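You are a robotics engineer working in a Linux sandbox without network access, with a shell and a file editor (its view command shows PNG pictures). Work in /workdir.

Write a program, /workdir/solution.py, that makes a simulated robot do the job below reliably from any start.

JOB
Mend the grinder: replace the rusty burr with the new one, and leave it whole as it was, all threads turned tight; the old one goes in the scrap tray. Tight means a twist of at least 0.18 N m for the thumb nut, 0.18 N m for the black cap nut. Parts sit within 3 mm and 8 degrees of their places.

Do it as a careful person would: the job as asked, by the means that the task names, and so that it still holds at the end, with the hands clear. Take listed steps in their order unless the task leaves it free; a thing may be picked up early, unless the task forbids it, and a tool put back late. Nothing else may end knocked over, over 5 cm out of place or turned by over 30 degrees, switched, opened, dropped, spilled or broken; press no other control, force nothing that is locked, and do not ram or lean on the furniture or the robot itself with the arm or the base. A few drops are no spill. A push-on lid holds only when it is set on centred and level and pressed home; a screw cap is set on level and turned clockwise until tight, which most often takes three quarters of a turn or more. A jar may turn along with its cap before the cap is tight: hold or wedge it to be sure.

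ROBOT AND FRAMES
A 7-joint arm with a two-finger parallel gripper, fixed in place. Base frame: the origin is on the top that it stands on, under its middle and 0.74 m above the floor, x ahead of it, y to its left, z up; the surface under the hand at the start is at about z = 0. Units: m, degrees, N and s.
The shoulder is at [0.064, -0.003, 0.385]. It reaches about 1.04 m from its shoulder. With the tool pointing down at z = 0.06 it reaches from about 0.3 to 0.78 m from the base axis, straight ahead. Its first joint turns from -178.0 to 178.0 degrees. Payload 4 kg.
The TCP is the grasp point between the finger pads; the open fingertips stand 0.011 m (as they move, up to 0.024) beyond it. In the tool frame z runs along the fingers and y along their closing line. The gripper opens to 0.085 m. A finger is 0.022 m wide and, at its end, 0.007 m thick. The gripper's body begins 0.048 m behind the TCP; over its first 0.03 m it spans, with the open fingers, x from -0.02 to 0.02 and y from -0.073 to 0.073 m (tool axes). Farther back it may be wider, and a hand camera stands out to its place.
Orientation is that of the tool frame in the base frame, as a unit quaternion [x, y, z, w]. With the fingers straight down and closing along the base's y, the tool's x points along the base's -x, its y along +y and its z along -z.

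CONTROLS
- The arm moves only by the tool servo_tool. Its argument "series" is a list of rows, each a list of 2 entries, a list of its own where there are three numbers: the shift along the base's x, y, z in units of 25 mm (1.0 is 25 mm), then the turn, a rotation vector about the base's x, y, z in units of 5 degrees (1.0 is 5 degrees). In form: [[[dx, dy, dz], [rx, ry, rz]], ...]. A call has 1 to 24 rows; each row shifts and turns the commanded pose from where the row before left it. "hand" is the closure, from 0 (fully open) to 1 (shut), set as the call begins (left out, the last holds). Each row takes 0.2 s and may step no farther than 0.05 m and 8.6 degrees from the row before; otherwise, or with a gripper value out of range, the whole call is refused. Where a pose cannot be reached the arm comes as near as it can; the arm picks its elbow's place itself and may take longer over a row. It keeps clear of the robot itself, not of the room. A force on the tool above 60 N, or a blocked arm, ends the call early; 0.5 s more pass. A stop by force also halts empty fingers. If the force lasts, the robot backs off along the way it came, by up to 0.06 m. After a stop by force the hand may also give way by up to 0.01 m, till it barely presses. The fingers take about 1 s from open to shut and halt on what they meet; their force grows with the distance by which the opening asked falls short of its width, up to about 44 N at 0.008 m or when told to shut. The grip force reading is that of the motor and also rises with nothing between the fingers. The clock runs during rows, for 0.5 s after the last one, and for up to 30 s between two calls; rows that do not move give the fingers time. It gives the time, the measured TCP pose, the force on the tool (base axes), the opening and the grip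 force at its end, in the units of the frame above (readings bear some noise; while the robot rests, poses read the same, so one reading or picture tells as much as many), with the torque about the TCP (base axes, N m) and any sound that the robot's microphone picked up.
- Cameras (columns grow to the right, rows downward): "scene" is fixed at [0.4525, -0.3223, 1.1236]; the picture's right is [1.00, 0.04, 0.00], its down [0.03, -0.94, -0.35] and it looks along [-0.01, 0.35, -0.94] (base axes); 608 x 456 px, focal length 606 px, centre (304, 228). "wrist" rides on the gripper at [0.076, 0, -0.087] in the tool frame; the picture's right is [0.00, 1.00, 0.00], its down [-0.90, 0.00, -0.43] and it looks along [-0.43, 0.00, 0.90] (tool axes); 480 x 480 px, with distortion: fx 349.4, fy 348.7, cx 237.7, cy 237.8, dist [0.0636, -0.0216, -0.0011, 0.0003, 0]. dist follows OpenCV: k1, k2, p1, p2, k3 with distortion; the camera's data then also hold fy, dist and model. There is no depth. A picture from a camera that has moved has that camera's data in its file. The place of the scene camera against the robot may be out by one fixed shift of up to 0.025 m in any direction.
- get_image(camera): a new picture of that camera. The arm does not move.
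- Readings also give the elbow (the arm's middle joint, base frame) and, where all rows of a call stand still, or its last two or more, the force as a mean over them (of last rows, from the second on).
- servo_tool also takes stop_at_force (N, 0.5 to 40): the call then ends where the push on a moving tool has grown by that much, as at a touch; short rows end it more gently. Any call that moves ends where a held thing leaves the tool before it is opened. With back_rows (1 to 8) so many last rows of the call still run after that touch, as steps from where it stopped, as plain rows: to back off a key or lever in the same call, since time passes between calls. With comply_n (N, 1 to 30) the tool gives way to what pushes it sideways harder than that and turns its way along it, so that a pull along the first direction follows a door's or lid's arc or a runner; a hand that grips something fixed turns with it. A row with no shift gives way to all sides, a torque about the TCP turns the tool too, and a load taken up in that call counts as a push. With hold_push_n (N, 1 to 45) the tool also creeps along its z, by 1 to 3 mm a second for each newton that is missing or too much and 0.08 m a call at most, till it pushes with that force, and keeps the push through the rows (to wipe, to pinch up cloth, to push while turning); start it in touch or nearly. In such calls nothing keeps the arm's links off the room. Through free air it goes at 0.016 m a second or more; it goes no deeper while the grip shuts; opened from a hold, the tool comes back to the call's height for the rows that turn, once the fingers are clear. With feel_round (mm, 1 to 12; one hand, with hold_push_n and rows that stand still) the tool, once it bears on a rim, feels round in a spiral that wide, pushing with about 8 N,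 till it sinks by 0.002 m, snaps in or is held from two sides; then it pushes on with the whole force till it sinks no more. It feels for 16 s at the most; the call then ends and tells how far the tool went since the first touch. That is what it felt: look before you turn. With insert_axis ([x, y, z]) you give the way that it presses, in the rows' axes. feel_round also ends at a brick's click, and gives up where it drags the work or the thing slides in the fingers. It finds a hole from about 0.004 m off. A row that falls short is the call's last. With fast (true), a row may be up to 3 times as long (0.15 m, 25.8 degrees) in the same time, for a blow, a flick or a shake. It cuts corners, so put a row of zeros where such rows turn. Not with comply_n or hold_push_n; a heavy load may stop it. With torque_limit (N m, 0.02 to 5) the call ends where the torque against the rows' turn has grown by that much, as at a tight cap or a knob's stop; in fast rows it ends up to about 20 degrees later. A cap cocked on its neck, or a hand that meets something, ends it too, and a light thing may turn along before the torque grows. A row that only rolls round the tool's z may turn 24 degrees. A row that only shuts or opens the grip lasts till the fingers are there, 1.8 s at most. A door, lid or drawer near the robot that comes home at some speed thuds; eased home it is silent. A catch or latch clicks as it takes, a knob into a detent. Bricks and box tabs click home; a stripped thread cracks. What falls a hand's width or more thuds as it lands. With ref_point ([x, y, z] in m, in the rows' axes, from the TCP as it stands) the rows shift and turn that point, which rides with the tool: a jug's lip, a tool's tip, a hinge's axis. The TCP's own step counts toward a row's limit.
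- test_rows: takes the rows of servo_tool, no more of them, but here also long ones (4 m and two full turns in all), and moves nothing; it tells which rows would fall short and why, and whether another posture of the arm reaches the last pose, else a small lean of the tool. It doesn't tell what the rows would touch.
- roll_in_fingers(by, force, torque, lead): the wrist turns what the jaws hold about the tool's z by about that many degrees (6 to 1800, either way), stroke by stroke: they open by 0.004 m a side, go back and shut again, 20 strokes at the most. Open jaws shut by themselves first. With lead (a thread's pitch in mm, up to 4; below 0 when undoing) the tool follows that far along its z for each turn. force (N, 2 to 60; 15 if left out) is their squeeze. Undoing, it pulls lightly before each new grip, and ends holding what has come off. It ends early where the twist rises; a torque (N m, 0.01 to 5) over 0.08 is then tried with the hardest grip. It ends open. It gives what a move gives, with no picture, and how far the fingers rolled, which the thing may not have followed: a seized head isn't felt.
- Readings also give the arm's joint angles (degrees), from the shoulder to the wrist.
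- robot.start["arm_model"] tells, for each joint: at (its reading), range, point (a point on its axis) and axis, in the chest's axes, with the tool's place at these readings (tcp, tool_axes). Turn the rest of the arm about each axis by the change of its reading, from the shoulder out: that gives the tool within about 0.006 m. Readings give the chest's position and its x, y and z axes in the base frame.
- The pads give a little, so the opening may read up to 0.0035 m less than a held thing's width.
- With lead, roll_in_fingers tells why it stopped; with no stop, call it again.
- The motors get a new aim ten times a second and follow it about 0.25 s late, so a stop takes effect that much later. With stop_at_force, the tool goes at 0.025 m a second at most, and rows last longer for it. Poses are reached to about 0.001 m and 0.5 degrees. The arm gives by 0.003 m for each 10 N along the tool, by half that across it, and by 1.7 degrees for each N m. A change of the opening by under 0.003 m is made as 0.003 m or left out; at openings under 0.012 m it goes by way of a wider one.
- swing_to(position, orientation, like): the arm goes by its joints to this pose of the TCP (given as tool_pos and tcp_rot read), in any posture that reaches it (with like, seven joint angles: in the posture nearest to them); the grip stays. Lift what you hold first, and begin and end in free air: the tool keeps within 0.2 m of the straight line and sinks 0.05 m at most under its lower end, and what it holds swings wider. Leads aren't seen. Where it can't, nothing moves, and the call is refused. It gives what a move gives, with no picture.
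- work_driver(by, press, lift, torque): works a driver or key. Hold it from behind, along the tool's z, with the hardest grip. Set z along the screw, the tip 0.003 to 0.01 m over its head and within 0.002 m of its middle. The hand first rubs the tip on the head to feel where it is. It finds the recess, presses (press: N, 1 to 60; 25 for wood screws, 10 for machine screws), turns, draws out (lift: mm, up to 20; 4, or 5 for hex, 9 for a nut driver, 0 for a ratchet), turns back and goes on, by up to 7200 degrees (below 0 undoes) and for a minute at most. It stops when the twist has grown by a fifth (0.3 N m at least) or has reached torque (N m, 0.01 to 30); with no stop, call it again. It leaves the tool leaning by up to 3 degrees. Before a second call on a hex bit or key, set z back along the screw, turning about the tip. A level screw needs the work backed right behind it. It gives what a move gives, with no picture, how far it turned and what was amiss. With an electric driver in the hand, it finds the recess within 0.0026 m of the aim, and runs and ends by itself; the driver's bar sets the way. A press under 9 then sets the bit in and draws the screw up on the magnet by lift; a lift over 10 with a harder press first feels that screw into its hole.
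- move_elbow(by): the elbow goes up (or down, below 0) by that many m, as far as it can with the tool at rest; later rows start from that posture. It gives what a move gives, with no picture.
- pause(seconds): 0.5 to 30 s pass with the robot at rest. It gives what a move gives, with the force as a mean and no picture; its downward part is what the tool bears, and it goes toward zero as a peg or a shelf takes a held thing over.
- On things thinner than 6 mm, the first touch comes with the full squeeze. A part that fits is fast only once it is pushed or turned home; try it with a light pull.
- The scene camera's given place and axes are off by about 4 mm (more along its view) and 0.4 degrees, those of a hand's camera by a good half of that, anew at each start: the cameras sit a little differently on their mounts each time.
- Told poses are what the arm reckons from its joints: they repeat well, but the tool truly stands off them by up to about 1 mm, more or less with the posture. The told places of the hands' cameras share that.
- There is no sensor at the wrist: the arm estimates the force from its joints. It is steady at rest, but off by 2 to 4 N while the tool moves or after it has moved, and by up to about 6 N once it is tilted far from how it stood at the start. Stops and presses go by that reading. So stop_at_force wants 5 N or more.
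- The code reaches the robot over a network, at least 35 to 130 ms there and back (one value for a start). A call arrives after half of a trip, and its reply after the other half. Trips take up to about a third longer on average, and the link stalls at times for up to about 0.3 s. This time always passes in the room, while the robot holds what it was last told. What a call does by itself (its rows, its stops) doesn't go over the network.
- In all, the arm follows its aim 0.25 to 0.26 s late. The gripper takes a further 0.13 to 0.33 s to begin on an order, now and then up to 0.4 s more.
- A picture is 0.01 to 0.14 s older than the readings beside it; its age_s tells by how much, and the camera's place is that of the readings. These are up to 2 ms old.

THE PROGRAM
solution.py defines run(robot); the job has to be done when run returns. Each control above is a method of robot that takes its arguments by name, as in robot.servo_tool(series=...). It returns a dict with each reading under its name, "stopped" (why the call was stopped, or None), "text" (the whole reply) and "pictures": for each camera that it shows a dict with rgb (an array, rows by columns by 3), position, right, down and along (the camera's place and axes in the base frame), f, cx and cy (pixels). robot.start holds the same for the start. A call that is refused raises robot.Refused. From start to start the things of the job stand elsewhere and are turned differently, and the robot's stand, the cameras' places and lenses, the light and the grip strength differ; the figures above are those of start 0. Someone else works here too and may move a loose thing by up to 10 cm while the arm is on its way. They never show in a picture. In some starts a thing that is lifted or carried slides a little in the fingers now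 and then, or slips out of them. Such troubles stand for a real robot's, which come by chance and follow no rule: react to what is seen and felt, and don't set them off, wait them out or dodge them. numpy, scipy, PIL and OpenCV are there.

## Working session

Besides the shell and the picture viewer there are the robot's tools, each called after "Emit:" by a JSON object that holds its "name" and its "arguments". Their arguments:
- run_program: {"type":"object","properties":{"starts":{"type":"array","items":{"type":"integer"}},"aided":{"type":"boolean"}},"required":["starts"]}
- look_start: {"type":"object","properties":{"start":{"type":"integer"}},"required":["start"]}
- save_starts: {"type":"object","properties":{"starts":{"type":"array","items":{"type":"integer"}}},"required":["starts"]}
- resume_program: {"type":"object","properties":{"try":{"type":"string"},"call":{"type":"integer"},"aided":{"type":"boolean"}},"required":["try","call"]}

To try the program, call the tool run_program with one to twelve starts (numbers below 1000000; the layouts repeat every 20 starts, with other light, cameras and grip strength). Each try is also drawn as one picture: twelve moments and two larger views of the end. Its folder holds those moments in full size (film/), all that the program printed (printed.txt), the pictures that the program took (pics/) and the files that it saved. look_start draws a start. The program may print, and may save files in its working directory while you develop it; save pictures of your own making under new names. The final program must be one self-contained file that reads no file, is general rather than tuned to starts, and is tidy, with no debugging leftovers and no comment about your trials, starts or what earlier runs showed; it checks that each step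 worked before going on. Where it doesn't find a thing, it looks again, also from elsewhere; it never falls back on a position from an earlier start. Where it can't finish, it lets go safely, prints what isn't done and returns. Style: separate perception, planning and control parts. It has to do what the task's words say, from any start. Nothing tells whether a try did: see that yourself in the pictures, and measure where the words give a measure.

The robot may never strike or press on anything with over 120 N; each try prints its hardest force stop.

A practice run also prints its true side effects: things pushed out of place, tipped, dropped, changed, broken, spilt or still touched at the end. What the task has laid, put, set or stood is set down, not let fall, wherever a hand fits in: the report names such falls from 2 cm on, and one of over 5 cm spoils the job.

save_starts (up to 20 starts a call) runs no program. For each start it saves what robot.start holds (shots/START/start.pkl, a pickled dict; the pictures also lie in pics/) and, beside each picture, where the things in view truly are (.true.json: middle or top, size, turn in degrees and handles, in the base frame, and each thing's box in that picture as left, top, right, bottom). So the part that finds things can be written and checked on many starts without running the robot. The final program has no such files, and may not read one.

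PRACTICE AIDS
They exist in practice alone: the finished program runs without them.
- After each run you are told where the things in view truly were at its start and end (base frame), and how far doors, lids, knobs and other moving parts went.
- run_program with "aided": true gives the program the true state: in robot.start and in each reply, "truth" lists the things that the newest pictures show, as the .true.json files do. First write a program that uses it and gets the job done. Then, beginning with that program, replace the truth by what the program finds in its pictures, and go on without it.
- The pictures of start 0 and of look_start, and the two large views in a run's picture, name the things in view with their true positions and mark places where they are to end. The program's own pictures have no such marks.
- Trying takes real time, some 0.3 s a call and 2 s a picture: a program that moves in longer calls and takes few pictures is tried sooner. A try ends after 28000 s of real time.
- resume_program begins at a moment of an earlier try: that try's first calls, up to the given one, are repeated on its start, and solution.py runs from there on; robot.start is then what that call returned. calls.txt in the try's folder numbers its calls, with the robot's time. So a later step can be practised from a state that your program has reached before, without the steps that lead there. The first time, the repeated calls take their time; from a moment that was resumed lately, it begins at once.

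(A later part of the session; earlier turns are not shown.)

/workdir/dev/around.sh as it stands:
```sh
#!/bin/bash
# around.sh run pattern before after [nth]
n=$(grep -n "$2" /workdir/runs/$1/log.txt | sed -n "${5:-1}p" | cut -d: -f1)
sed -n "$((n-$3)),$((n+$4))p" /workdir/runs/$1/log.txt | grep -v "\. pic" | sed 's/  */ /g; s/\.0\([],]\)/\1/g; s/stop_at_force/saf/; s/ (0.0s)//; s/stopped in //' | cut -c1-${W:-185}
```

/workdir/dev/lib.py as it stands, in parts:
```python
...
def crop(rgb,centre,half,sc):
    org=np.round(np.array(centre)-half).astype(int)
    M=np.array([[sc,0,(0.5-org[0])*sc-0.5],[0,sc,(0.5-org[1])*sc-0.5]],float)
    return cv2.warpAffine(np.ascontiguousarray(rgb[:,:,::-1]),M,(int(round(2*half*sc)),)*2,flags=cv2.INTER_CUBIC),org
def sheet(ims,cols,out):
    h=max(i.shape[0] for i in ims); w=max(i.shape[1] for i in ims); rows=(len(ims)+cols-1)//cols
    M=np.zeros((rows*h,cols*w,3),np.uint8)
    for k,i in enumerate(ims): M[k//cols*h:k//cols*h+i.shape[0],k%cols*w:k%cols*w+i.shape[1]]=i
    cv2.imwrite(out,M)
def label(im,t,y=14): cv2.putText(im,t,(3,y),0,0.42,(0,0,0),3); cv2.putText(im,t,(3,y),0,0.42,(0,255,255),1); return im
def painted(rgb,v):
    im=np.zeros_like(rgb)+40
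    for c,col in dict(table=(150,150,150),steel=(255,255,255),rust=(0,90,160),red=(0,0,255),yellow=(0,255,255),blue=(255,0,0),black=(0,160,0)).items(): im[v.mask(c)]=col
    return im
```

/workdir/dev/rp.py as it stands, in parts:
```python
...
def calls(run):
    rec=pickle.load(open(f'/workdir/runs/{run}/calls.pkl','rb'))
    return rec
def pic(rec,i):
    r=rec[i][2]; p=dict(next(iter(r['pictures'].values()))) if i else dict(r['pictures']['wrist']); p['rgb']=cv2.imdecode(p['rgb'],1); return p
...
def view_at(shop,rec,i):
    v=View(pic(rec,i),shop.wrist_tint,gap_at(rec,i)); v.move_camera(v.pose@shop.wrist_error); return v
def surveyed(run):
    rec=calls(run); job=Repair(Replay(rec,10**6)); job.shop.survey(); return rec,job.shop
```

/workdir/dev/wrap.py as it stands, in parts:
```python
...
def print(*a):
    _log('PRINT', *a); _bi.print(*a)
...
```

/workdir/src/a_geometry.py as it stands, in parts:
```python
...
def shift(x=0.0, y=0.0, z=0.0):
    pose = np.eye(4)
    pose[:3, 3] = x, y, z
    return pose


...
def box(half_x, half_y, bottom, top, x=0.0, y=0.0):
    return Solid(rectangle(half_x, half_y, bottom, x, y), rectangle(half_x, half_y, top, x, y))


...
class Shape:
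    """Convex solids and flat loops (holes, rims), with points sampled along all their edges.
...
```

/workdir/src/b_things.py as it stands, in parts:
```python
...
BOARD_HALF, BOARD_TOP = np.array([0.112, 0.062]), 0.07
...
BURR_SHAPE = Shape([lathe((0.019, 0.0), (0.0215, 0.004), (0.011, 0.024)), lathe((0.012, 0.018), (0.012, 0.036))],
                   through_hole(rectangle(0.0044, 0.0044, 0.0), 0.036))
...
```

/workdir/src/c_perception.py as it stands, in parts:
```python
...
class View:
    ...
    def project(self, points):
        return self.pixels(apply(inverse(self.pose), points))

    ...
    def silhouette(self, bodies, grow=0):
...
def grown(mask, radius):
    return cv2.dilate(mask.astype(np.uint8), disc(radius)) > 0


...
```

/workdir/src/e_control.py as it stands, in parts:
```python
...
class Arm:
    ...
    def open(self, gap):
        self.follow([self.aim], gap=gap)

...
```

View /workdir/v/b.png

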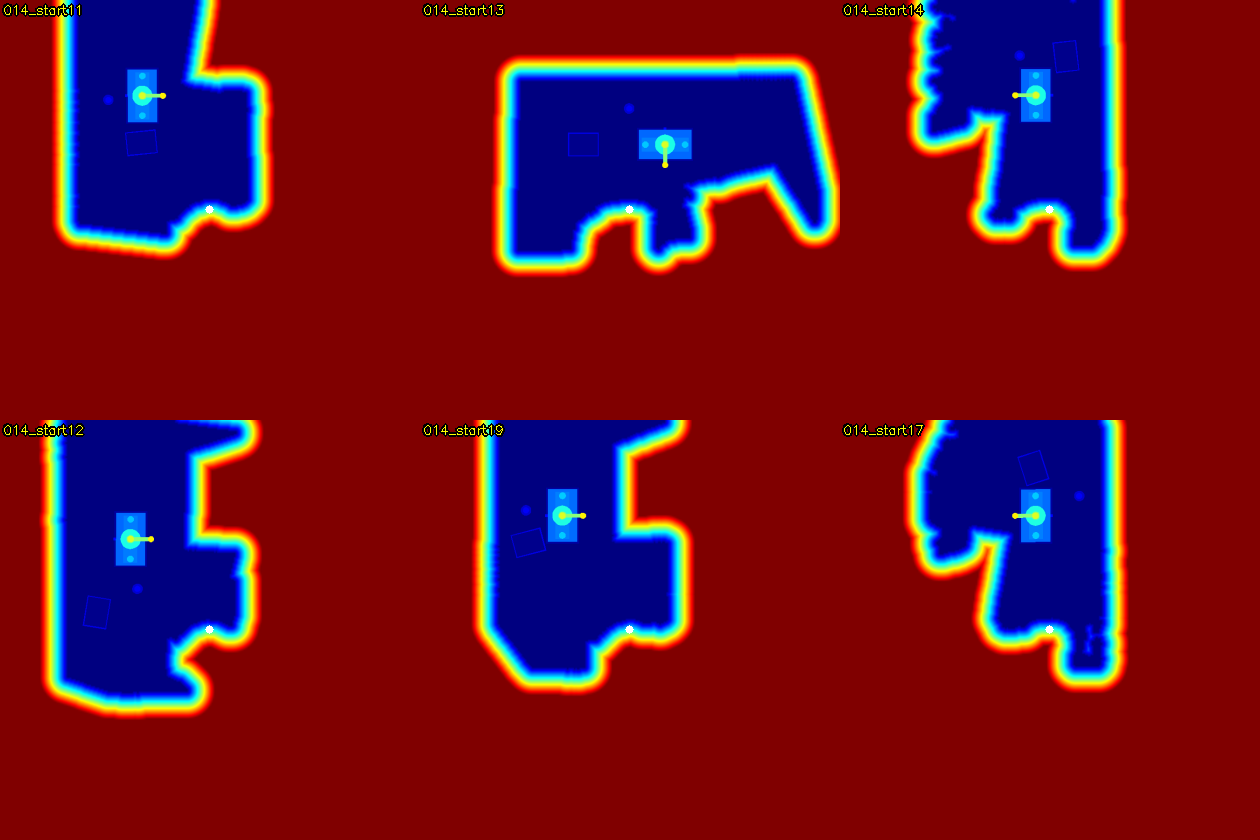

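```bash
cd /workdir; for r in 008_start0 011_start29 012_start0 013_start4; do echo == $r; grep -i -B3 -m1 "slip\|left the tool" runs/$r/log.txt | sed 's/  */ /g' | cut -c1-230; done; ls runs/011_start20; grep -c . runs/011_start*/log.txt | tr '\n' ' '; tail -qn1 runs/011_start*/log.txt | cut -c1-150
```

```text
== 008_start0
 >> stopped in row 6: the force on the tool changed by as much as was asked; the commanded pose now lies on the row's line, as far along as the tool got
grip t64.8 p[0.7326, 0.0122, 0.0502] e[-0.4, 0.2, 0.2] h1.3 F[1.3, 1.0, 2.7] T[-0.4, 0.31, 0.01] gap 0.0248 44.3 J3,7 5.8,3.3
carry t66.5 p[0.7331, 0.012, 0.1005] e[0.0, 0.0, 0.0] h1.3 F[0.6, -1.1, 2.3] T[-0.09, -0.01, -0.03] gap 0.0 15.1 J3,7 5.8,3.2
 >> stopped in row 3: the held thing left the tool; the commanded pose is now the measured one
== 011_start29
pull 2400 5.1 -2.8
lift t361.0 p[0.585, 0.2905, 0.137] e[0.0, 0.5, 0.3] h178.6 F[0.0, -1.4, -0.2] T[0.21, 0.03, 0.06] gap 0.0269 41.9 J3,7 -53.3,118.1
LOST nutA t365.1 p[0.5853, 0.2899, 0.1744] e[0.0, 0.0, 0.0] h29.0 F[0.7, -1.0, 0.0] T[0.16, -0.05, 0.14] gap 0.0 31.8 J3,7 55.2,29.9
 >> stopped in row 1: the held thing left the tool; the commanded pose is now the measured one
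== 012_start0
 167 448.8 . pic scene
 168 448.8 SET_DOWN
 169 450.4 . servo 2 d[0.0,0.0,8.4] r[0.0,0.0,0.0] {'stop_at_force': 20} -> p[534.6,160.2,135.4] h169 F[1.2,-0.7,-0.1] Tz0.01 g24.8 J-53,107 
 170 454.1 . servo 22 d[86.4,5.0,-61.8] r[1.0,0.0,-152.0] -> p[598.1,164.4,100.1] h57 F[0.9,0.3,2.7] Tz0.04 g0.0 J-27,19 STOP stopped in row 16: the held thing left the tool; the commanded pose is 
== 013_start4
 228 535.2 . servo 3 d[0.6,-0.5,-9.9] r[0.0,0.0,-0.0] {'stop_at_force': 8} -> p[450.5,160.2,220.8] h60 F[1.5,-0.2,-1.7] Tz-0.08 g24.8 J-35,15 
 229 535.2 . pic wrist
 229 535.2 SLIDE_ON new burr
 230 540.2 . servo 24 d[0.0,0.0,-47.9] r[0.0,0.0,0.0] {'stop_at_force': 6} -> p[450.4,160.3,182.8] h60 F[1.1,0.6,0.5] Tz-0.08 g5.6 J-32,12 STOP stopped in row 20: the held thing left the tool; the commanded pose is 
film
film.png
log.txt
pics
printed.txt
rec.pkl
solution.py
runs/011_start20/log.txt:12 runs/011_start22/log.txt:27 runs/011_start26/log.txt:12 runs/011_start27/log.txt:26 runs/011_start28/log.txt:12 runs/011_start29/log.txt:27 runs/011_start31/log.txt:28 runs/011_start32/log.txt:12 runs/011_start33/log.txt:26 runs/011_start35/log.txt:26 runs/011_start36/log.txt:25 runs/011_start38/log.txt:12 
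    TRUE new burr [0.583, 0.43, 0.018] 81.0 0

    TRUE new burr [0.227, 0.442, 0.018] 5.0 0

    TRUE new burr [0.087, 0.411, 0.018] 26.0 0
    TRUE new burr [0.538, 0.488, 0.018] 71.0 0

    TRUE new burr [0.495, 0.077, 0.018] 170.0 0
    TRUE new burr [0.296, -0.349, 0.018] 51.0 0
    TRUE new burr [0.354, 0.385, 0.018] 102.0 0
```

```bash
cd /workdir; cat > dev/t14.py <<'E'
exec(open('/workdir/dev/rp.py').read())
ims=[]
for run,lo in (('014_start14',237),('014_start16',214)):
    rec,shop=surveyed(run)
    ids=[i for i in range(lo,lo+22) if rec[i][0]=='get_image' and rec[i][1]['camera']=='wrist']
    t=[t for t in rec[ids[0]][2]['truth'] if t['name']=='rusty burr'][0]
    n=0
    for i in ids:
        v=view_at(shop,rec,i); c=v.project(np.array([t['centre']]))[0]
        if (c<40).any() or (c>440).any() or n==2: continue
        n+=1
        rgb=pic(rec,i)['rgb']
        ims+=[label(crop(rgb,c,100,1.5)[0],f'{run} {i}'),crop(painted(rgb,v)[:,:,::-1],c,100,1.5)[0]]
        m=v.silhouette([(BURR_SHAPE,shift(*t['centre'])@shift(z=-0.018))]); ring=grown(m,25)&~grown(m,12)
        print(run,i,'burr',np.median((v.chroma-v.tint)[m],0),np.median(v.level[m]).round(2),'board',np.median((v.chroma-v.tint)[ring],0),np.median(v.level[ring]).round(2), np.std((v.chroma-v.tint)[ring],0))
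sheet(ims,4,'v/b.png')
E
python dev/t14.py;  W=170 dev/around.sh 014_start13 "arm stopped" 12 3 1
```

```text
014_start14 241 burr [ 0.45 -0.1 ] 4.71 board [0.27 0.01] 4.84 [0.09 0.07]
014_start14 247 burr [ 0.45 -0.1 ] 4.65 board [0.28 0.  ] 4.77 [0.08 0.06]
014_start16 218 burr [ 0.45 -0.1 ] 4.8 board [0.29 0.  ] 4.86 [0.07 0.04]
014_start16 220 burr [ 0.45 -0.08] 4.87 board [ 0.27 -0.01] 5.02 [0.11 0.03]
 206 490.0 . servo 19 d[-302.5,-177.2,-0] r[-0,-0,-30] -> p[226.4,-652.6,300.5] h-75 F[0.6,0.5,-0.5] Tz0.19 g45.6 J30,8 
 207 490.0 ~ candidates black collar 0.13 [144,-138,17]; 0.06 [182,-205,17] (0.2s)
 208 495.8 . servo 24 d[311.8,288.4,-0] r[-0,0,38] -> p[537.5,-363.8,300] h-37 F[-0.5,0.2,-0.4] Tz0.04 g45.6 J24,11 
 209 501.2 . servo 24 d[47,389.8,-0] r[-0,-0,40] -> p[584.3,26.1,300.2] h3 F[0.9,1.1,1] Tz0.13 g45.6 J15,8 
 210 506.6 . servo 24 d[-194.8,281.1,-0] r[-0,-0,40] -> p[390,307,300] h43 F[0.4,0.3,0.2] Tz0.13 g45.6 J1,0 
 211 511.9 . servo 24 d[-284.1,66.2,-0] r[0,-0,40] -> p[105.3,373.3,300.3] h83 F[0.3,1.4,0.3] Tz0.03 g45.6 J-15,-5 
 212 513.5 . servo 5 d[-43.7,-9.7,-0] r[0,-0,7] -> p[61.8,363.6,300.1] h90 F[0.9,0.2,1.7] Tz0.19 g45.6 J-18,-6 
 213 513.5 ~ candidates black collar 0.20 [-109,156,17] (0.1s)
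 213 513.5 _INSPECT collar
 214 521.6 . servo 18 d[-224.4,-161.5,-33.3] r[0,-0,103] -> p[-117.8,226.2,268.5] h180 F[44.9,-21.3,10.1] Tz0.85 g45.6 J-100,-13 STOP row 18: the arm was blocked (hand on
 214 521.6 PRINT Trouble while trying to take off the collar: the arm stopped on its way.
 214 521.6 RECOVER
 215 522.4 . servo 1 d[0,0,0] r[0,0,0] {'hand': 0.46} -> p[-117.8,226.6,268.5] h180 F[40.1,-23,0.7] Tz0.65 g45.6 J-100,-13 
 216 525.0 . pause 0 d[0,0,0] r[0,0,0] {'seconds': 2} -> p[-117.9,227.2,268.7] h-180 F[38.2,-21,-2] Tz0.59 g45.6 J-100,-13 
```

View /workdir/v/b.png

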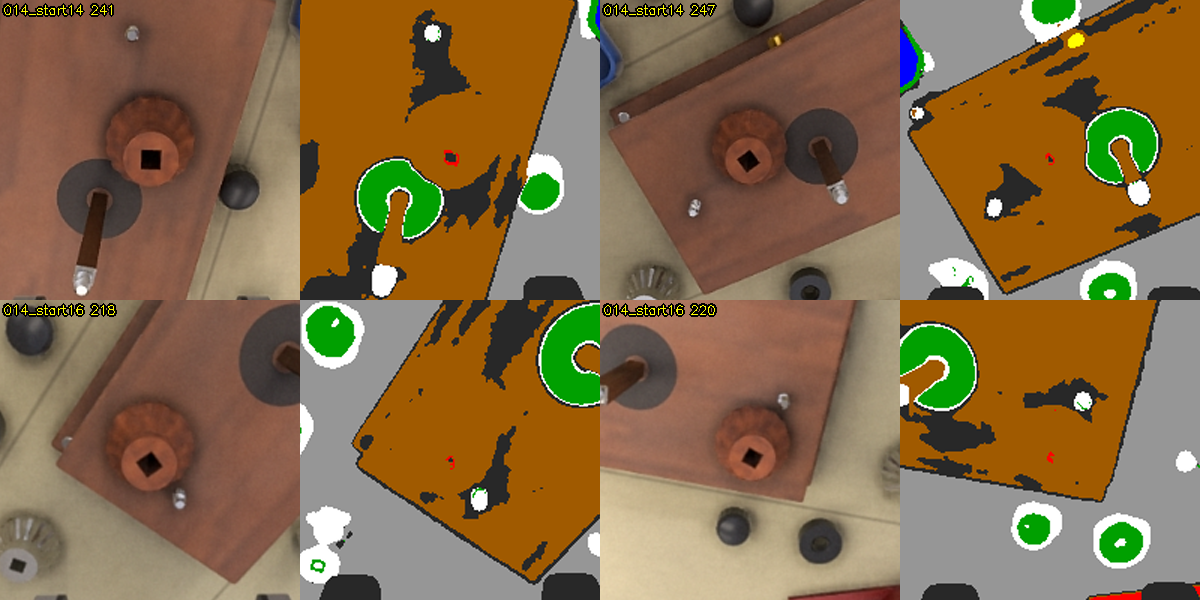

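```bash
cd /workdir; cat > dev/t15.py <<'E'
exec(open('/workdir/dev/rp.py').read())
import os
for run in [f'013_start{s}' for s in (0,1,2,3,4,5,6,7,8,9,10,15)]+['014_start17','014_start11']:
    rec,shop=surveyed(run)
    log=open(f'runs/{run}/log.txt').read().split('\n')
    lo=[int(l.split()[0]) for l in log if 'SCRAP' in l][0]; hi=[int(l.split()[0]) for l in log if 'FIT new' in l][0]
    B=[];G=[];S=[]
    for i in range(lo,hi):
        if rec[i][0]!='get_image' or rec[i][1]['camera']!='wrist': continue
        v=view_at(shop,rec,i); t=[t for t in rec[i][2]['truth'] if t['name']=='rusty burr']
        if not t: continue
        pose=shift(*t[0]['centre'])@shift(z=-0.018)
        m=v.silhouette([(BURR_SHAPE,pose)]); 
        c=(v.chroma-v.tint); d=c[...,0]-c[...,1]
        B.append(c[~grown(~m,3)&~v.hand_mask])
        top=v.silhouette([(Shape([box(*BOARD_HALF,0.0699,0.07)]),shop.grinder)])
        G.append(c[~grown(~top,4)&~v.hand_mask&~grown(m,10)&(c[...,0]>0.12)])
    B=np.vstack(B);G=np.vstack(G)
    p=lambda a:np.percentile(a,[5,20,50,80,95,99])
    print(run,'burr r-b',p(B[:,0]-B[:,1])[:4],'b',p(B[:,1])[[0,2,4]],'board r-b',p(G[:,0]-G[:,1])[2:],'b',p(G[:,1])[[0,2]])
E
python dev/t15.py
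```

```text
013_start0 burr r-b [0.36 0.44 0.54 0.62] b [-0.2  -0.1   0.01] board r-b [0.29 0.34 0.37 0.4 ] b [-0.06 -0.  ]
013_start1 burr r-b [0.34 0.43 0.55 0.68] b [-0.24 -0.1   0.02] board r-b [0.3  0.36 0.43 0.47] b [-0.08 -0.01]
013_start2 burr r-b [0.36 0.45 0.56 0.66] b [-0.22 -0.1   0.01] board r-b [0.29 0.35 0.4  0.44] b [-0.07 -0.  ]
013_start3 burr r-b [0.33 0.42 0.54 0.65] b [-0.23 -0.09  0.03] board r-b [0.26 0.33 0.37 0.42] b [-0.05  0.02]
013_start4 burr r-b [0.38 0.47 0.56 0.64] b [-0.21 -0.1   0.  ] board r-b [0.3  0.35 0.38 0.42] b [-0.07 -0.02]
013_start5 burr r-b [0.29 0.41 0.52 0.63] b [-0.22 -0.08  0.06] board r-b [0.18 0.24 0.28 0.31] b [0.   0.07]
013_start6 burr r-b [0.36 0.44 0.55 0.64] b [-0.21 -0.1   0.01] board r-b [0.29 0.34 0.37 0.4 ] b [-0.06 -0.01]
013_start7 burr r-b [0.35 0.43 0.55 0.66] b [-0.23 -0.1   0.02] board r-b [0.26 0.31 0.36 0.39] b [-0.04  0.02]
013_start8 burr r-b [0.36 0.43 0.54 0.63] b [-0.21 -0.09  0.01] board r-b [0.31 0.36 0.4  0.45] b [-0.07 -0.01]
013_start9 burr r-b [0.34 0.42 0.55 0.65] b [-0.22 -0.09  0.03] board r-b [0.27 0.32 0.36 0.39] b [-0.04  0.02]
013_start10 burr r-b [0.36 0.45 0.55 0.62] b [-0.2  -0.1   0.02] board r-b [0.27 0.31 0.35 0.38] b [-0.04  0.01]
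013_start15 burr r-b [0.34 0.43 0.53 0.65] b [-0.21 -0.08  0.03] board r-b [0.29 0.36 0.4  0.44] b [-0.07 -0.  ]
014_start17 burr r-b [0.37 0.45 0.55 0.64] b [-0.21 -0.1   0.01] board r-b [0.29 0.33 0.37 0.4 ] b [-0.05 -0.01]
014_start11 burr r-b [0.38 0.45 0.55 0.64] b [-0.2 -0.1 -0. ] board r-b [0.29 0.36 0.4  0.45] b [-0.07 -0.01]
```

```bash
cd /workdir; W=150 dev/around.sh 014_start11 "INJECTED" -20 125 4 | grep -v "candidates" | cut -d' ' -f2-
```

```text
dev/around.sh: line 4: n--20: arithmetic syntax error in expression (error token is "20")
```

```bash
cd /workdir; awk '$1>=430 && $1<=512' runs/014_start11/log.txt | grep -v "\. pic\|candidates" | sed 's/  */ /g; s/\.0\([],]\)/\1/g; s/stop_at_force/saf/; s/ (0.0s)//; s/stopped in //; s/ F\[[^]]*\] Tz[^ ]*//' | cut -d' ' -f2,4- | cut -c1-130
```

```text
430 ~ identify thumb nut 0.51 at [517,443,13] yaw 31 tilt 90.0 ERR [-0,-0.2,0.3] dyaw 0.0 truetilt 90 (0.6s)
430 PICK left thumb nut
432 . servo 10 d[-11.9,-6.6,-24.1] r[2,-15,41] {'hand': 0.51} -> p[506.3,436.4,78.9] h30 g41.6 J-15,-43 
433 ~ track thumb nut 0.48 at [517,443,13] yaw 31 tilt 90.0 ERR [-0.3,-0.1,0.3] dyaw 0.0 truetilt 90
435 . servo 2 d[1.7,1.1,-9.1] r[0,-0,1] -> p[508.2,436.9,70.4] h31 g41.6 J-15,-43 
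436 . servo 3 d[8.9,5.3,-38.6] r[0,0,0] {'saf': 8} -> p[516.8,442.5,31.1] h31 g41.6 J-14,-43 
437 ~ track thumb nut 0.65 at [517,443,13] yaw 31 tilt 90.0 ERR [-0.2,-0.3,0.3] dyaw 0.0 truetilt 90
438 . servo 1 d[0,0,0] r[0,0,0] {'hand': 1.0} -> p[516.8,442.5,31.4] h31 g24.9 J-14,-43 
438 = held [-14.3,-0,14.4] crook 105.0 square False
438 PARK
440 SET_DOWN
441 . servo 3 d[0,0,40] r[0,0,0] {'saf': 20} -> p[516.9,442.3,71.4] h31 g24.9 J-16,-41 
442 . servo 4 d[14.4,10,0] r[-0,-0,13] -> p[531.9,452.4,71.3] h44 g24.9 J-23,-28 
442 CHECK_HOLD
443 ~ follow thumb nut 0.70 at [532,453,54] yaw 44 tilt 89.6 ERR [-0.2,-0.2,1.6] dyaw 0.0 truetilt 90
443 = held [-14.3,-0,14.3] crook 105.0 slid 0.1
444 . servo 2 d[-0.7,0.3,0] r[-0,0,0] -> p[530.7,452.6,71] h44 g24.9 J-24,-27 
445 . servo 3 d[0,0,-32.3] r[0,0,0] {'saf': 8} -> p[530.4,452.8,38.9] h44 g24.9 J-22,-28 
446 . servo 23 d[0,0,-22] r[0,0,0] {'saf': 6} -> p[530.5,453.3,31.4] h44 g24.9 J-21,-28 STOP row 12: the force on the tool changed
446 LET_GO
447 . servo 1 d[0,0,0] r[0,0,0] {'hand': 0.51} -> p[530.5,453.3,31.4] h44 g42.0 J-21,-28 
448 . servo 6 d[-9.3,-9,48.3] r[0,0,0] -> p[521.3,444.2,79.4] h44 g42.0 J-23,-28 
449 ~ track thumb nut 0.43 at [530,454,13] yaw 44 tilt 90.0 ERR [-0.8,-0.4,0.3] dyaw 0.0 truetilt 90
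449 PICK left thumb nut
451 . servo 3 d[-0,0.4,-0.3] r[0,-0,0] {'hand': 0.51} -> p[521.2,444.2,79.5] h44 g42.0 J-23,-28 
452 ~ track thumb nut 0.42 at [530,454,13] yaw 44 tilt 90.0 ERR [-0.8,-0.3,0.3] dyaw 0.0 truetilt 90
454 . servo 2 d[1.8,2.2,-9.9] r[0,-0,0] -> p[522.6,446.2,69.6] h44 g42.0 J-22,-28 
455 . servo 3 d[7.5,7.2,-38.6] r[0,0,0] {'saf': 8} -> p[530.5,453.6,31] h44 g42.0 J-20,-28 
456 ~ track thumb nut 0.66 at [531,454,13] yaw 44 tilt 90.0 ERR [-0.5,-0.5,0.3] dyaw 0.0 truetilt 90
457 . servo 1 d[0,0,0] r[0,0,0] {'hand': 1.0} -> p[530.5,453.6,31.3] h44 g24.9 J-20,-28 
457 = held [-14.8,-0,14.4] crook 105.4 square False
457 PARK
459 SET_DOWN
460 . servo 4 d[0,0,40] r[0,0,0] {'saf': 20} -> p[530.8,453.8,70.8] h44 g24.9 J-22,-26 
461 . servo 6 d[55,-36.8,0.1] r[-0,0,24] -> p[584.2,417.5,70.5] h69 g24.9 J-37,10 
461 CHECK_HOLD
462 ~ follow thumb nut 0.64 at [584,418,53] yaw 68 tilt 90.3 ERR [-0.2,-0.2,1] dyaw 0.0 truetilt 90
462 = held [-14.8,-0,14.1] crook 105.4 slid 0.3
463 . servo 2 d[1.1,-0.8,0] r[-0,-0,0] -> p[585.5,416.6,70.7] h69 g24.9 J-37,10 
464 . servo 3 d[0,0,-31.6] r[0,0,0] {'saf': 8} -> p[585.8,416.3,38.9] h69 g24.9 J-36,8 
465 . servo 23 d[0,0,-22] r[0,0,0] {'saf': 6} -> p[585.5,416.3,31.4] h69 g24.9 J-36,8 STOP row 13: the force on the tool changed b
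465 LET_GO
466 . servo 1 d[0,0,0] r[0,0,0] {'hand': 0.51} -> p[585.5,416.3,31.4] h69 g42.0 J-36,8 
467 . servo 6 d[-4.8,-12,48.3] r[0,0,0] -> p[580.9,404.4,80.3] h69 g42.0 J-37,9 
468 ~ track thumb nut 0.38 at [584,417,13] yaw 67 tilt 90.4 ERR [-1.6,-0.3,0.4] dyaw 0.0 truetilt 90
468 PICK left thumb nut
470 . servo 3 d[-0.9,-0.3,-0.8] r[-0,0,-1] {'hand': 0.51} -> p[579.8,404.3,78.8] h67 g42.0 J-37,8 
471 ~ track thumb nut 0.30 at [584,417,13] yaw 67 tilt 90.4 ERR [-1.9,-0.1,0.4] dyaw 0.0 truetilt 90
471 PRINT Trouble while trying to fit the left thumb nut: it is not where it was expected.
471 RECOVER
472 . servo 1 d[0,0,0] r[0,0,0] {'hand': 0.47} -> p[579.7,404.3,78.7] h67 g45.1 J-37,8 
473 . pause 0 d[0,0,0] r[0,0,0] {'seconds': 2} -> p[579.8,404.3,78.7] h67 g45.1 J-37,8 
473 FIT left thumb nut
473 FIND left thumb nut
474 . servo 8 d[0,0,171.5] r[-13,6,0] -> p[580.9,404.1,249.8] h67 g45.1 J-39,15 
475 _INSPECT left thumb nut
476 . servo 7 d[3.9,13.1,-147.2] r[-0,-0,27] -> p[585,416.8,104.2] h94 g45.1 J-39,38 
478 . servo 16 d[0.7,0.3,-1.1] r[0,-0,-110] -> p[585.7,416.8,103] h-16 g45.1 J-21,-64 
479 ~ identify thumb nut 0.52 at [585,417,13] yaw 68 tilt 90.0 ERR [-0.7,-0.4,0.3] dyaw 0.0 truetilt 90 (0.6s)
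479 PICK left thumb nut
481 . servo 5 d[-16.2,6.5,-23.8] r[-5,-14,-5] {'hand': 0.55} -> p[570,423.2,79] h-22 g38.1 J-9,-86 
482 ~ track thumb nut 0.51 at [585,417,13] yaw 68 tilt 90.0 ERR [-1,-0.3,0.3] dyaw 0.0 truetilt 90
484 . servo 2 d[2.1,-0.7,-9.9] r[-0,0,-0] -> p[571.2,422.5,69.2] h-22 g38.1 J-9,-86 
485 . servo 4 d[9.6,-3.9,-38.6] r[0,0,0] {'saf': 8} -> p[581.3,419.2,30.6] h-22 g38.1 J-8,-85 
486 ~ track thumb nut 0.57 at [585,417,13] yaw 68 tilt 90.0 ERR [-0.9,-0.3,0.3] dyaw 0.0 truetilt 90
487 . servo 1 d[0,0,0] r[0,0,0] {'hand': 1.0} -> p[581.6,418.8,30.1] h-22 g22.0 J-8,-85 
487 = held [0.4,11,18] crook 90.1 square False
487 PARK
489 SET_DOWN
490 . servo 3 d[0,0,40] r[0,0,0] {'saf': 20} -> p[581.2,418.6,70.9] h-22 g22.0 J-10,-85 
491 . servo 11 d[-53.3,12.5,0] r[-0,-0,65] -> p[528.5,431,70.5] h43 g22.0 J-28,-35 
491 CHECK_HOLD
492 ~ follow thumb nut 0.54 at [532,434,54] yaw 133 tilt 90.6 ERR [-0.5,-0.1,1.2] dyaw 0.0 truetilt 90
492 = held [0.4,11,16.8] crook 90.1 slid 1.3
493 . servo 2 d[-0.6,0.8,0] r[0,0,0] -> p[527.5,432.2,70.5] h43 g22.0 J-28,-35 
494 . servo 3 d[0,0,-32.9] r[0,0,0] {'saf': 8} -> p[527,432.3,37.9] h43 g22.0 J-26,-36 
495 . servo 23 d[0,0,-22] r[0,0,0] {'saf': 6} -> p[527.8,432.6,30.1] h43 g22.0 J-25,-36 STOP row 13: the force on the tool changed
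495 LET_GO
496 . servo 1 d[0,0,0] r[0,0,0] {'hand': 0.55} -> p[527.8,432.6,30] h43 g37.6 J-25,-36 
497 . servo 6 d[-9.5,-8.8,48.3] r[0,0,0] -> p[517.5,423.2,78.1] h43 g37.6 J-27,-35 
498 ~ track thumb nut 0.54 at [531,436,13] yaw 133 tilt 90.1 ERR [-0.3,0,0.3] dyaw 0.0 truetilt 90
498 PICK left thumb nut
500 . servo 19 d[-12.1,40.7,0.6] r[-40,2,90] {'hand': 0.51} -> p[506.4,464.1,78.5] h133 g41.6 J-33,50 
501 . servo 2 d[0,0,-6.1] r[0,0,0] {'saf': 10} -> p[506.4,464.5,72.6] h133 g41.6 J-33,50 
502 ~ track thumb nut 0.60 at [530,436,13] yaw 133 tilt 90.1 ERR [-1.4,-0.2,0.3] dyaw 0.0 truetilt 90
504 . servo 2 d[1.7,-4.2,-9.1] r[0,-0,0] -> p[507.9,459.2,63.4] h133 g41.6 J-33,49 
505 . servo 4 d[13.6,-14.7,-34.6] r[0,0,0] {'saf': 8} -> p[521,444.5,28.2] h133 g41.6 J-33,48 
506 ~ track thumb nut 0.59 at [529,436,13] yaw 133 tilt 90.1 ERR [-1.8,0.2,0.3] dyaw 0.0 truetilt 90
507 . servo 1 d[0,0,0] r[0,0,0] {'hand': 1.0} -> p[521.1,444.7,28.9] h133 g24.9 J-33,48 
507 = held [-12.7,-0.1,24.6] crook 60.3 square False
507 PARK
509 SET_DOWN
510 . servo 3 d[0,0,40] r[0,0,0] {'saf': 20} -> p[520.9,444.8,68.6] h133 g24.9 J-33,49 
511 . servo 24 d[-2.5,-16.9,1.9] r[55,-13,-112] -> p[518.6,428.7,71] h21 g24.9 J35,-72 
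512 . servo 9 d[-1,-5.8,-7] r[0,-23,-39] -> p[518.1,422.8,63.4] h-18 g24.9 J59,-100 
512 CHECK_HOLD
```

```bash
cd /workdir; W=190 dev/around.sh 014_start17 "STRAIGHTEN" 8 22; python - <<'E'
exec(open('/workdir/dev/rp.py').read())
rec=calls('014_start17')
for i in range(415,len(rec)):
    r=rec[i][2]
    if rec[i][0]=='get_image':
        print(i,[(t['name'][:13],t['centre'],t['yaw'],t.get('tilt')) for t in r['truth'] if t['name'] in('grinder crank','black cap nut','new burr')])
E
```

```text
 470 1058.6 . servo 15 d[0,0,0] r[0,0,-300] {'torque_limit': 0.3, 'hand': 1.0} -> p[549.3,60.6,183.4] h146 F[-0.9,0.9,0.7] Tz-0.22 g26.9 J-53,102 STOP row 3: the torque grew by the amount as
 471 1060.3 . servo 3 d[0.7,-0.3,0.5] r[-0,-0,11] {'hand': 0.55} -> p[550.7,59.9,184.6] h158 F[-1.7,0,0.2] Tz-0.1 g37.9 J-55,112 
 472 1062.0 . servo 15 d[0,0,0] r[0,0,-300] {'torque_limit': 0.3, 'hand': 1.0} -> p[550.1,60.1,184.2] h147 F[-1.4,0.2,-0.1] Tz-0.35 g26.9 J-48,106 STOP row 3: the torque grew by the amount a
 472 1062.0 LET_GO
 473 1063.2 . servo 1 d[0,0,0] r[0,0,0] {'hand': 0.55} -> p[550.5,59.3,183.8] h148 F[0.3,-0.6,-0.9] Tz0.0 g37.9 J-48,107 
 474 1064.9 . servo 6 d[0,0.1,50] r[0,0,0] -> p[550.8,59.3,234.7] h148 F[0.7,-1.5,-0.1] Tz-0.18 g37.9 J-51,110 
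 475 1064.9 ~ follow black cap nut 0.54 at [550,61,166] yaw 1 tilt 0.0 ERR [-0.2,1,-0.9] dyaw 0.0 truetilt 0
 475 1064.9 STRAIGHTEN crank
 477 1068.1 . servo 10 d[-1.1,88.8,-8.8] r[-0,-0,-58] {'hand': 0.46} -> p[549.2,148.6,225.7] h90 F[-1.9,-1,-1.3] Tz-0.02 g46.1 J-35,51 
 478 1070.0 . servo 3 d[0,0,-29.8] r[0,0,0] {'saf': 10} -> p[548.8,148.7,195.4] h90 F[-1.4,1,0.1] Tz0.23 g46.1 J-33,50 
 479 1071.3 . servo 1 d[0,0,0] r[0,0,0] {'hand': 1.0} -> p[554.7,148.6,196.7] h90 F[8.3,1,0.1] Tz0.09 g24.0 J-33,50 
 480 1072.9 . servo 1 d[0,0,0] r[0,0,0] {'hand': 0.46} -> p[554.8,148.6,196.6] h90 F[-0.1,0.2,0.2] Tz0.01 g45.6 J-33,50 
 481 1074.2 . servo 4 d[0,0,40] r[0,0,0] -> p[549.5,148.5,235.8] h90 F[-0.7,0.3,0] Tz-0.01 g45.6 J-35,52 
 481 1074.2 CHECK
 482 1079.6 . servo 24 d[1.2,-78,3.7] r[0,0,-180] -> p[550.7,70.3,240.7] h-90 F[-2.1,-1,-0.3] Tz-0.01 g45.6 J12,-90 
 483 1080.9 . servo 4 d[-0.7,-10,0.5] r[0,0,-23] -> p[550.3,60.4,241] h-113 F[-0.5,0.7,1.1] Tz-0.17 g45.6 J18,-109 
 485 1085.2 . servo 18 d[-0.4,-0.3,-1] r[-0,-0,120] -> p[549.4,60.6,238.9] h7 F[1.6,0,1.2] Tz-0.06 g45.6 J-14,-8 
 487 1089.5 . servo 18 d[0.8,-0.2,1.3] r[0,0,120] -> p[549.5,60.9,240.6] h127 F[0.4,-1.3,-0.2] Tz-0.05 g45.6 J-44,93 
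 489 1094.7 . servo 18 d[0.5,-0.4,89.6] r[0,-0,-120] {'hand': 0.0} -> p[549.6,60.8,330.7] h7 F[-1.1,-2.1,0.3] Tz-0.07 g85.2 J-17,-7 
 489 1094.7 ~ refine black cap nut 0.59 at [550,61,166] yaw -0 tilt 0.0 ERR [-0,1.2,-1.4] dyaw 0.0 truetilt 0
 489 1094.7 ~ refine grinder crank 0.24 at [550,110,164] yaw 1 tilt 11.7 ERR [-2.4,5.6,-3.8] dyaw 4.7 truetilt 0 (0.1s)
 489 1094.7 ~ refine black collar 0.39 at [550,61,137] yaw 0 tilt 0.0 ERR [0,1.6,0.3] dyaw 0.0 truetilt 0
 489 1094.7 ~ refine thumb nut 0.73 at [465,61,87] yaw -1 tilt 0.0 ERR [-0.2,0.8,0.2] dyaw 0.0 truetilt 0
 489 1094.7 ~ refine thumb nut 0.77 at [635,62,88] yaw -2 tilt 0.0 ERR [0,1.7,0.5] dyaw 0.0 truetilt 0
 489 1094.7 ~ refine grinder hopper 0.59 at [550,62,99] yaw 0 tilt 0.0 ERR [0.1,1.5,-1.1] dyaw 0.3 truetilt 0 (0.1s)
 489 1094.7 PRINT Done: the burr is changed, the threads are tight and the old burr is in the tray.
 489 1094.7 END cpu 30
417 [('new burr', [0.551, 0.06, 0.088], 180.0, 0), ('grinder crank', [0.634, 0.19, 0.024], -175.0, 0), ('black cap nut', [0.55, -0.071, 0.011], 30.0, 0)]
422 [('new burr', [0.551, 0.06, 0.088], 180.0, 0), ('grinder crank', [0.55, 0.103, 0.205], 90.0, 0), ('black cap nut', [0.55, -0.071, 0.011], 30.0, 0)]
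424 [('new burr', [0.551, 0.06, 0.088], 180.0, 0), ('grinder crank', [0.55, 0.103, 0.195], 90.0, 1), ('black cap nut', [0.55, -0.071, 0.011], 30.0, 0)]
426 [('new burr', [0.551, 0.06, 0.088], 180.0, 0), ('grinder crank', [0.55, 0.104, 0.196], 90.0, 1), ('black cap nut', [0.55, -0.071, 0.011], 30.0, 0)]
428 [('new burr', [0.551, 0.06, 0.088], 180.0, 0), ('grinder crank', [0.549, 0.104, 0.195], 90.0, 0), ('black cap nut', [0.55, -0.071, 0.011], 30.0, 0)]
432 [('new burr', [0.551, 0.06, 0.088], 180.0, 0), ('grinder crank', [0.549, 0.107, 0.161], 90.0, 13), ('black cap nut', [0.55, -0.071, 0.011], 30.0, 0)]
435 [('new burr', [0.551, 0.06, 0.088], 180.0, 0), ('grinder crank', [0.549, 0.107, 0.161], 90.0, 13), ('black cap nut', [0.55, -0.071, 0.011], 30.0, 0)]
439 [('new burr', [0.551, 0.06, 0.088], 180.0, 0), ('grinder crank', [0.549, 0.107, 0.161], 90.0, 13), ('black cap nut', [0.55, -0.071, 0.011], 30.0, 0)]
445 [('new burr', [0.551, 0.06, 0.088], 180.0, 0), ('grinder crank', [0.549, 0.107, 0.161], 90.0, 13), ('black cap nut', [0.551, 0.06, 0.192], -116.0, 0)]
447 [('new burr', [0.551, 0.06, 0.088], 180.0, 0), ('grinder crank', [0.549, 0.107, 0.161], 90.0, 13), ('black cap nut', [0.551, 0.06, 0.182], -116.0, 0)]
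475 [('new burr', [0.551, 0.06, 0.088], 180.0, 0), ('grinder crank', [0.553, 0.104, 0.168], 86.0, 0), ('black cap nut', [0.55, 0.06, 0.167], -148.0, 0)]
484 [('new burr', [0.551, 0.06, 0.088], 180.0, 0), ('grinder crank', [0.552, 0.104, 0.168], 86.0, 0), ('black cap nut', [0.55, 0.06, 0.167], -147.0, 0)]
486 [('new burr', [0.551, 0.06, 0.088], 180.0, 0), ('grinder crank', [0.552, 0.104, 0.168], 86.0, 0), ('black cap nut', [0.55, 0.06, 0.167], -147.0, 0)]
488 [('new burr', [0.551, 0.06, 0.088], 180.0, 0), ('grinder crank', [0.552, 0.104, 0.168], 86.0, 0), ('black cap nut', [0.55, 0.06, 0.167], -147.0, 0)]
```

```bash
cd /workdir; python - <<'E'
exec(open('/workdir/dev/rp.py').read())
for run in [f'013_start{s}' for s in (0,1,2,3,4,5,6,7,8,9,10,15)]+['014_start17']:
    rec=calls(run)
    T=[r[2]['truth'] for r in rec if isinstance(r[2],dict) and r[2].get('truth') and any(t['name']=='grinder crank' for t in r[2]['truth'])]
    g=lambda T:[t for t in T if t['name']=='grinder crank'][0]
    a,b=g(T[0]),g(T[-1])
    print(run,a['centre'],b['centre'],a['yaw'],b['yaw'],b['size'])
print(b)
E
```

```text
013_start0 [0.45, 0.204, 0.168] [0.452, 0.203, 0.168] 90.0 87.0 [0.112, 0.024, 0.048]
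013_start1 [0.5, 0.246, 0.168] [0.498, 0.246, 0.168] -90.0 -94.0 [0.112, 0.024, 0.048]
013_start2 [0.55, 0.246, 0.168] [0.547, 0.246, 0.168] -90.0 -94.0 [0.112, 0.024, 0.048]
013_start3 [0.55, 0.296, 0.168] [0.548, 0.296, 0.168] -90.0 -94.0 [0.112, 0.024, 0.048]
013_start4 [0.45, 0.204, 0.168] [0.453, 0.204, 0.168] 90.0 86.0 [0.112, 0.024, 0.048]
013_start5 [0.154, -0.5, 0.168] [0.154, -0.503, 0.168] 0.0 -4.0 [0.112, 0.024, 0.048]
013_start6 [0.55, 0.104, 0.168] [0.552, 0.103, 0.168] 90.0 87.0 [0.112, 0.024, 0.048]
013_start7 [0.5, 0.246, 0.168] [0.497, 0.246, 0.168] -90.0 -94.0 [0.112, 0.024, 0.048]
013_start8 [0.528, -0.179, 0.168] [0.526, -0.178, 0.168] -135.0 -138.0 [0.112, 0.024, 0.048]
013_start9 [0.5, 0.246, 0.168] [0.497, 0.246, 0.168] -90.0 -94.0 [0.112, 0.024, 0.048]
013_start10 [0.45, 0.204, 0.168] [0.453, 0.203, 0.168] 90.0 86.0 [0.112, 0.024, 0.048]
013_start15 [0.196, -0.5, 0.168] [0.196, -0.498, 0.168] 180.0 176.0 [0.112, 0.024, 0.048]
014_start17 [0.55, 0.104, 0.168] [0.552, 0.104, 0.168] 90.0 86.0 [0.112, 0.024, 0.048]
{'name': 'grinder crank', 'centre': [0.552, 0.104, 0.168], 'size': [0.112, 0.024, 0.048], 'yaw': 86.0, 'tilt': 0, 'foot_top_z': [0.144, 0.192]}
```

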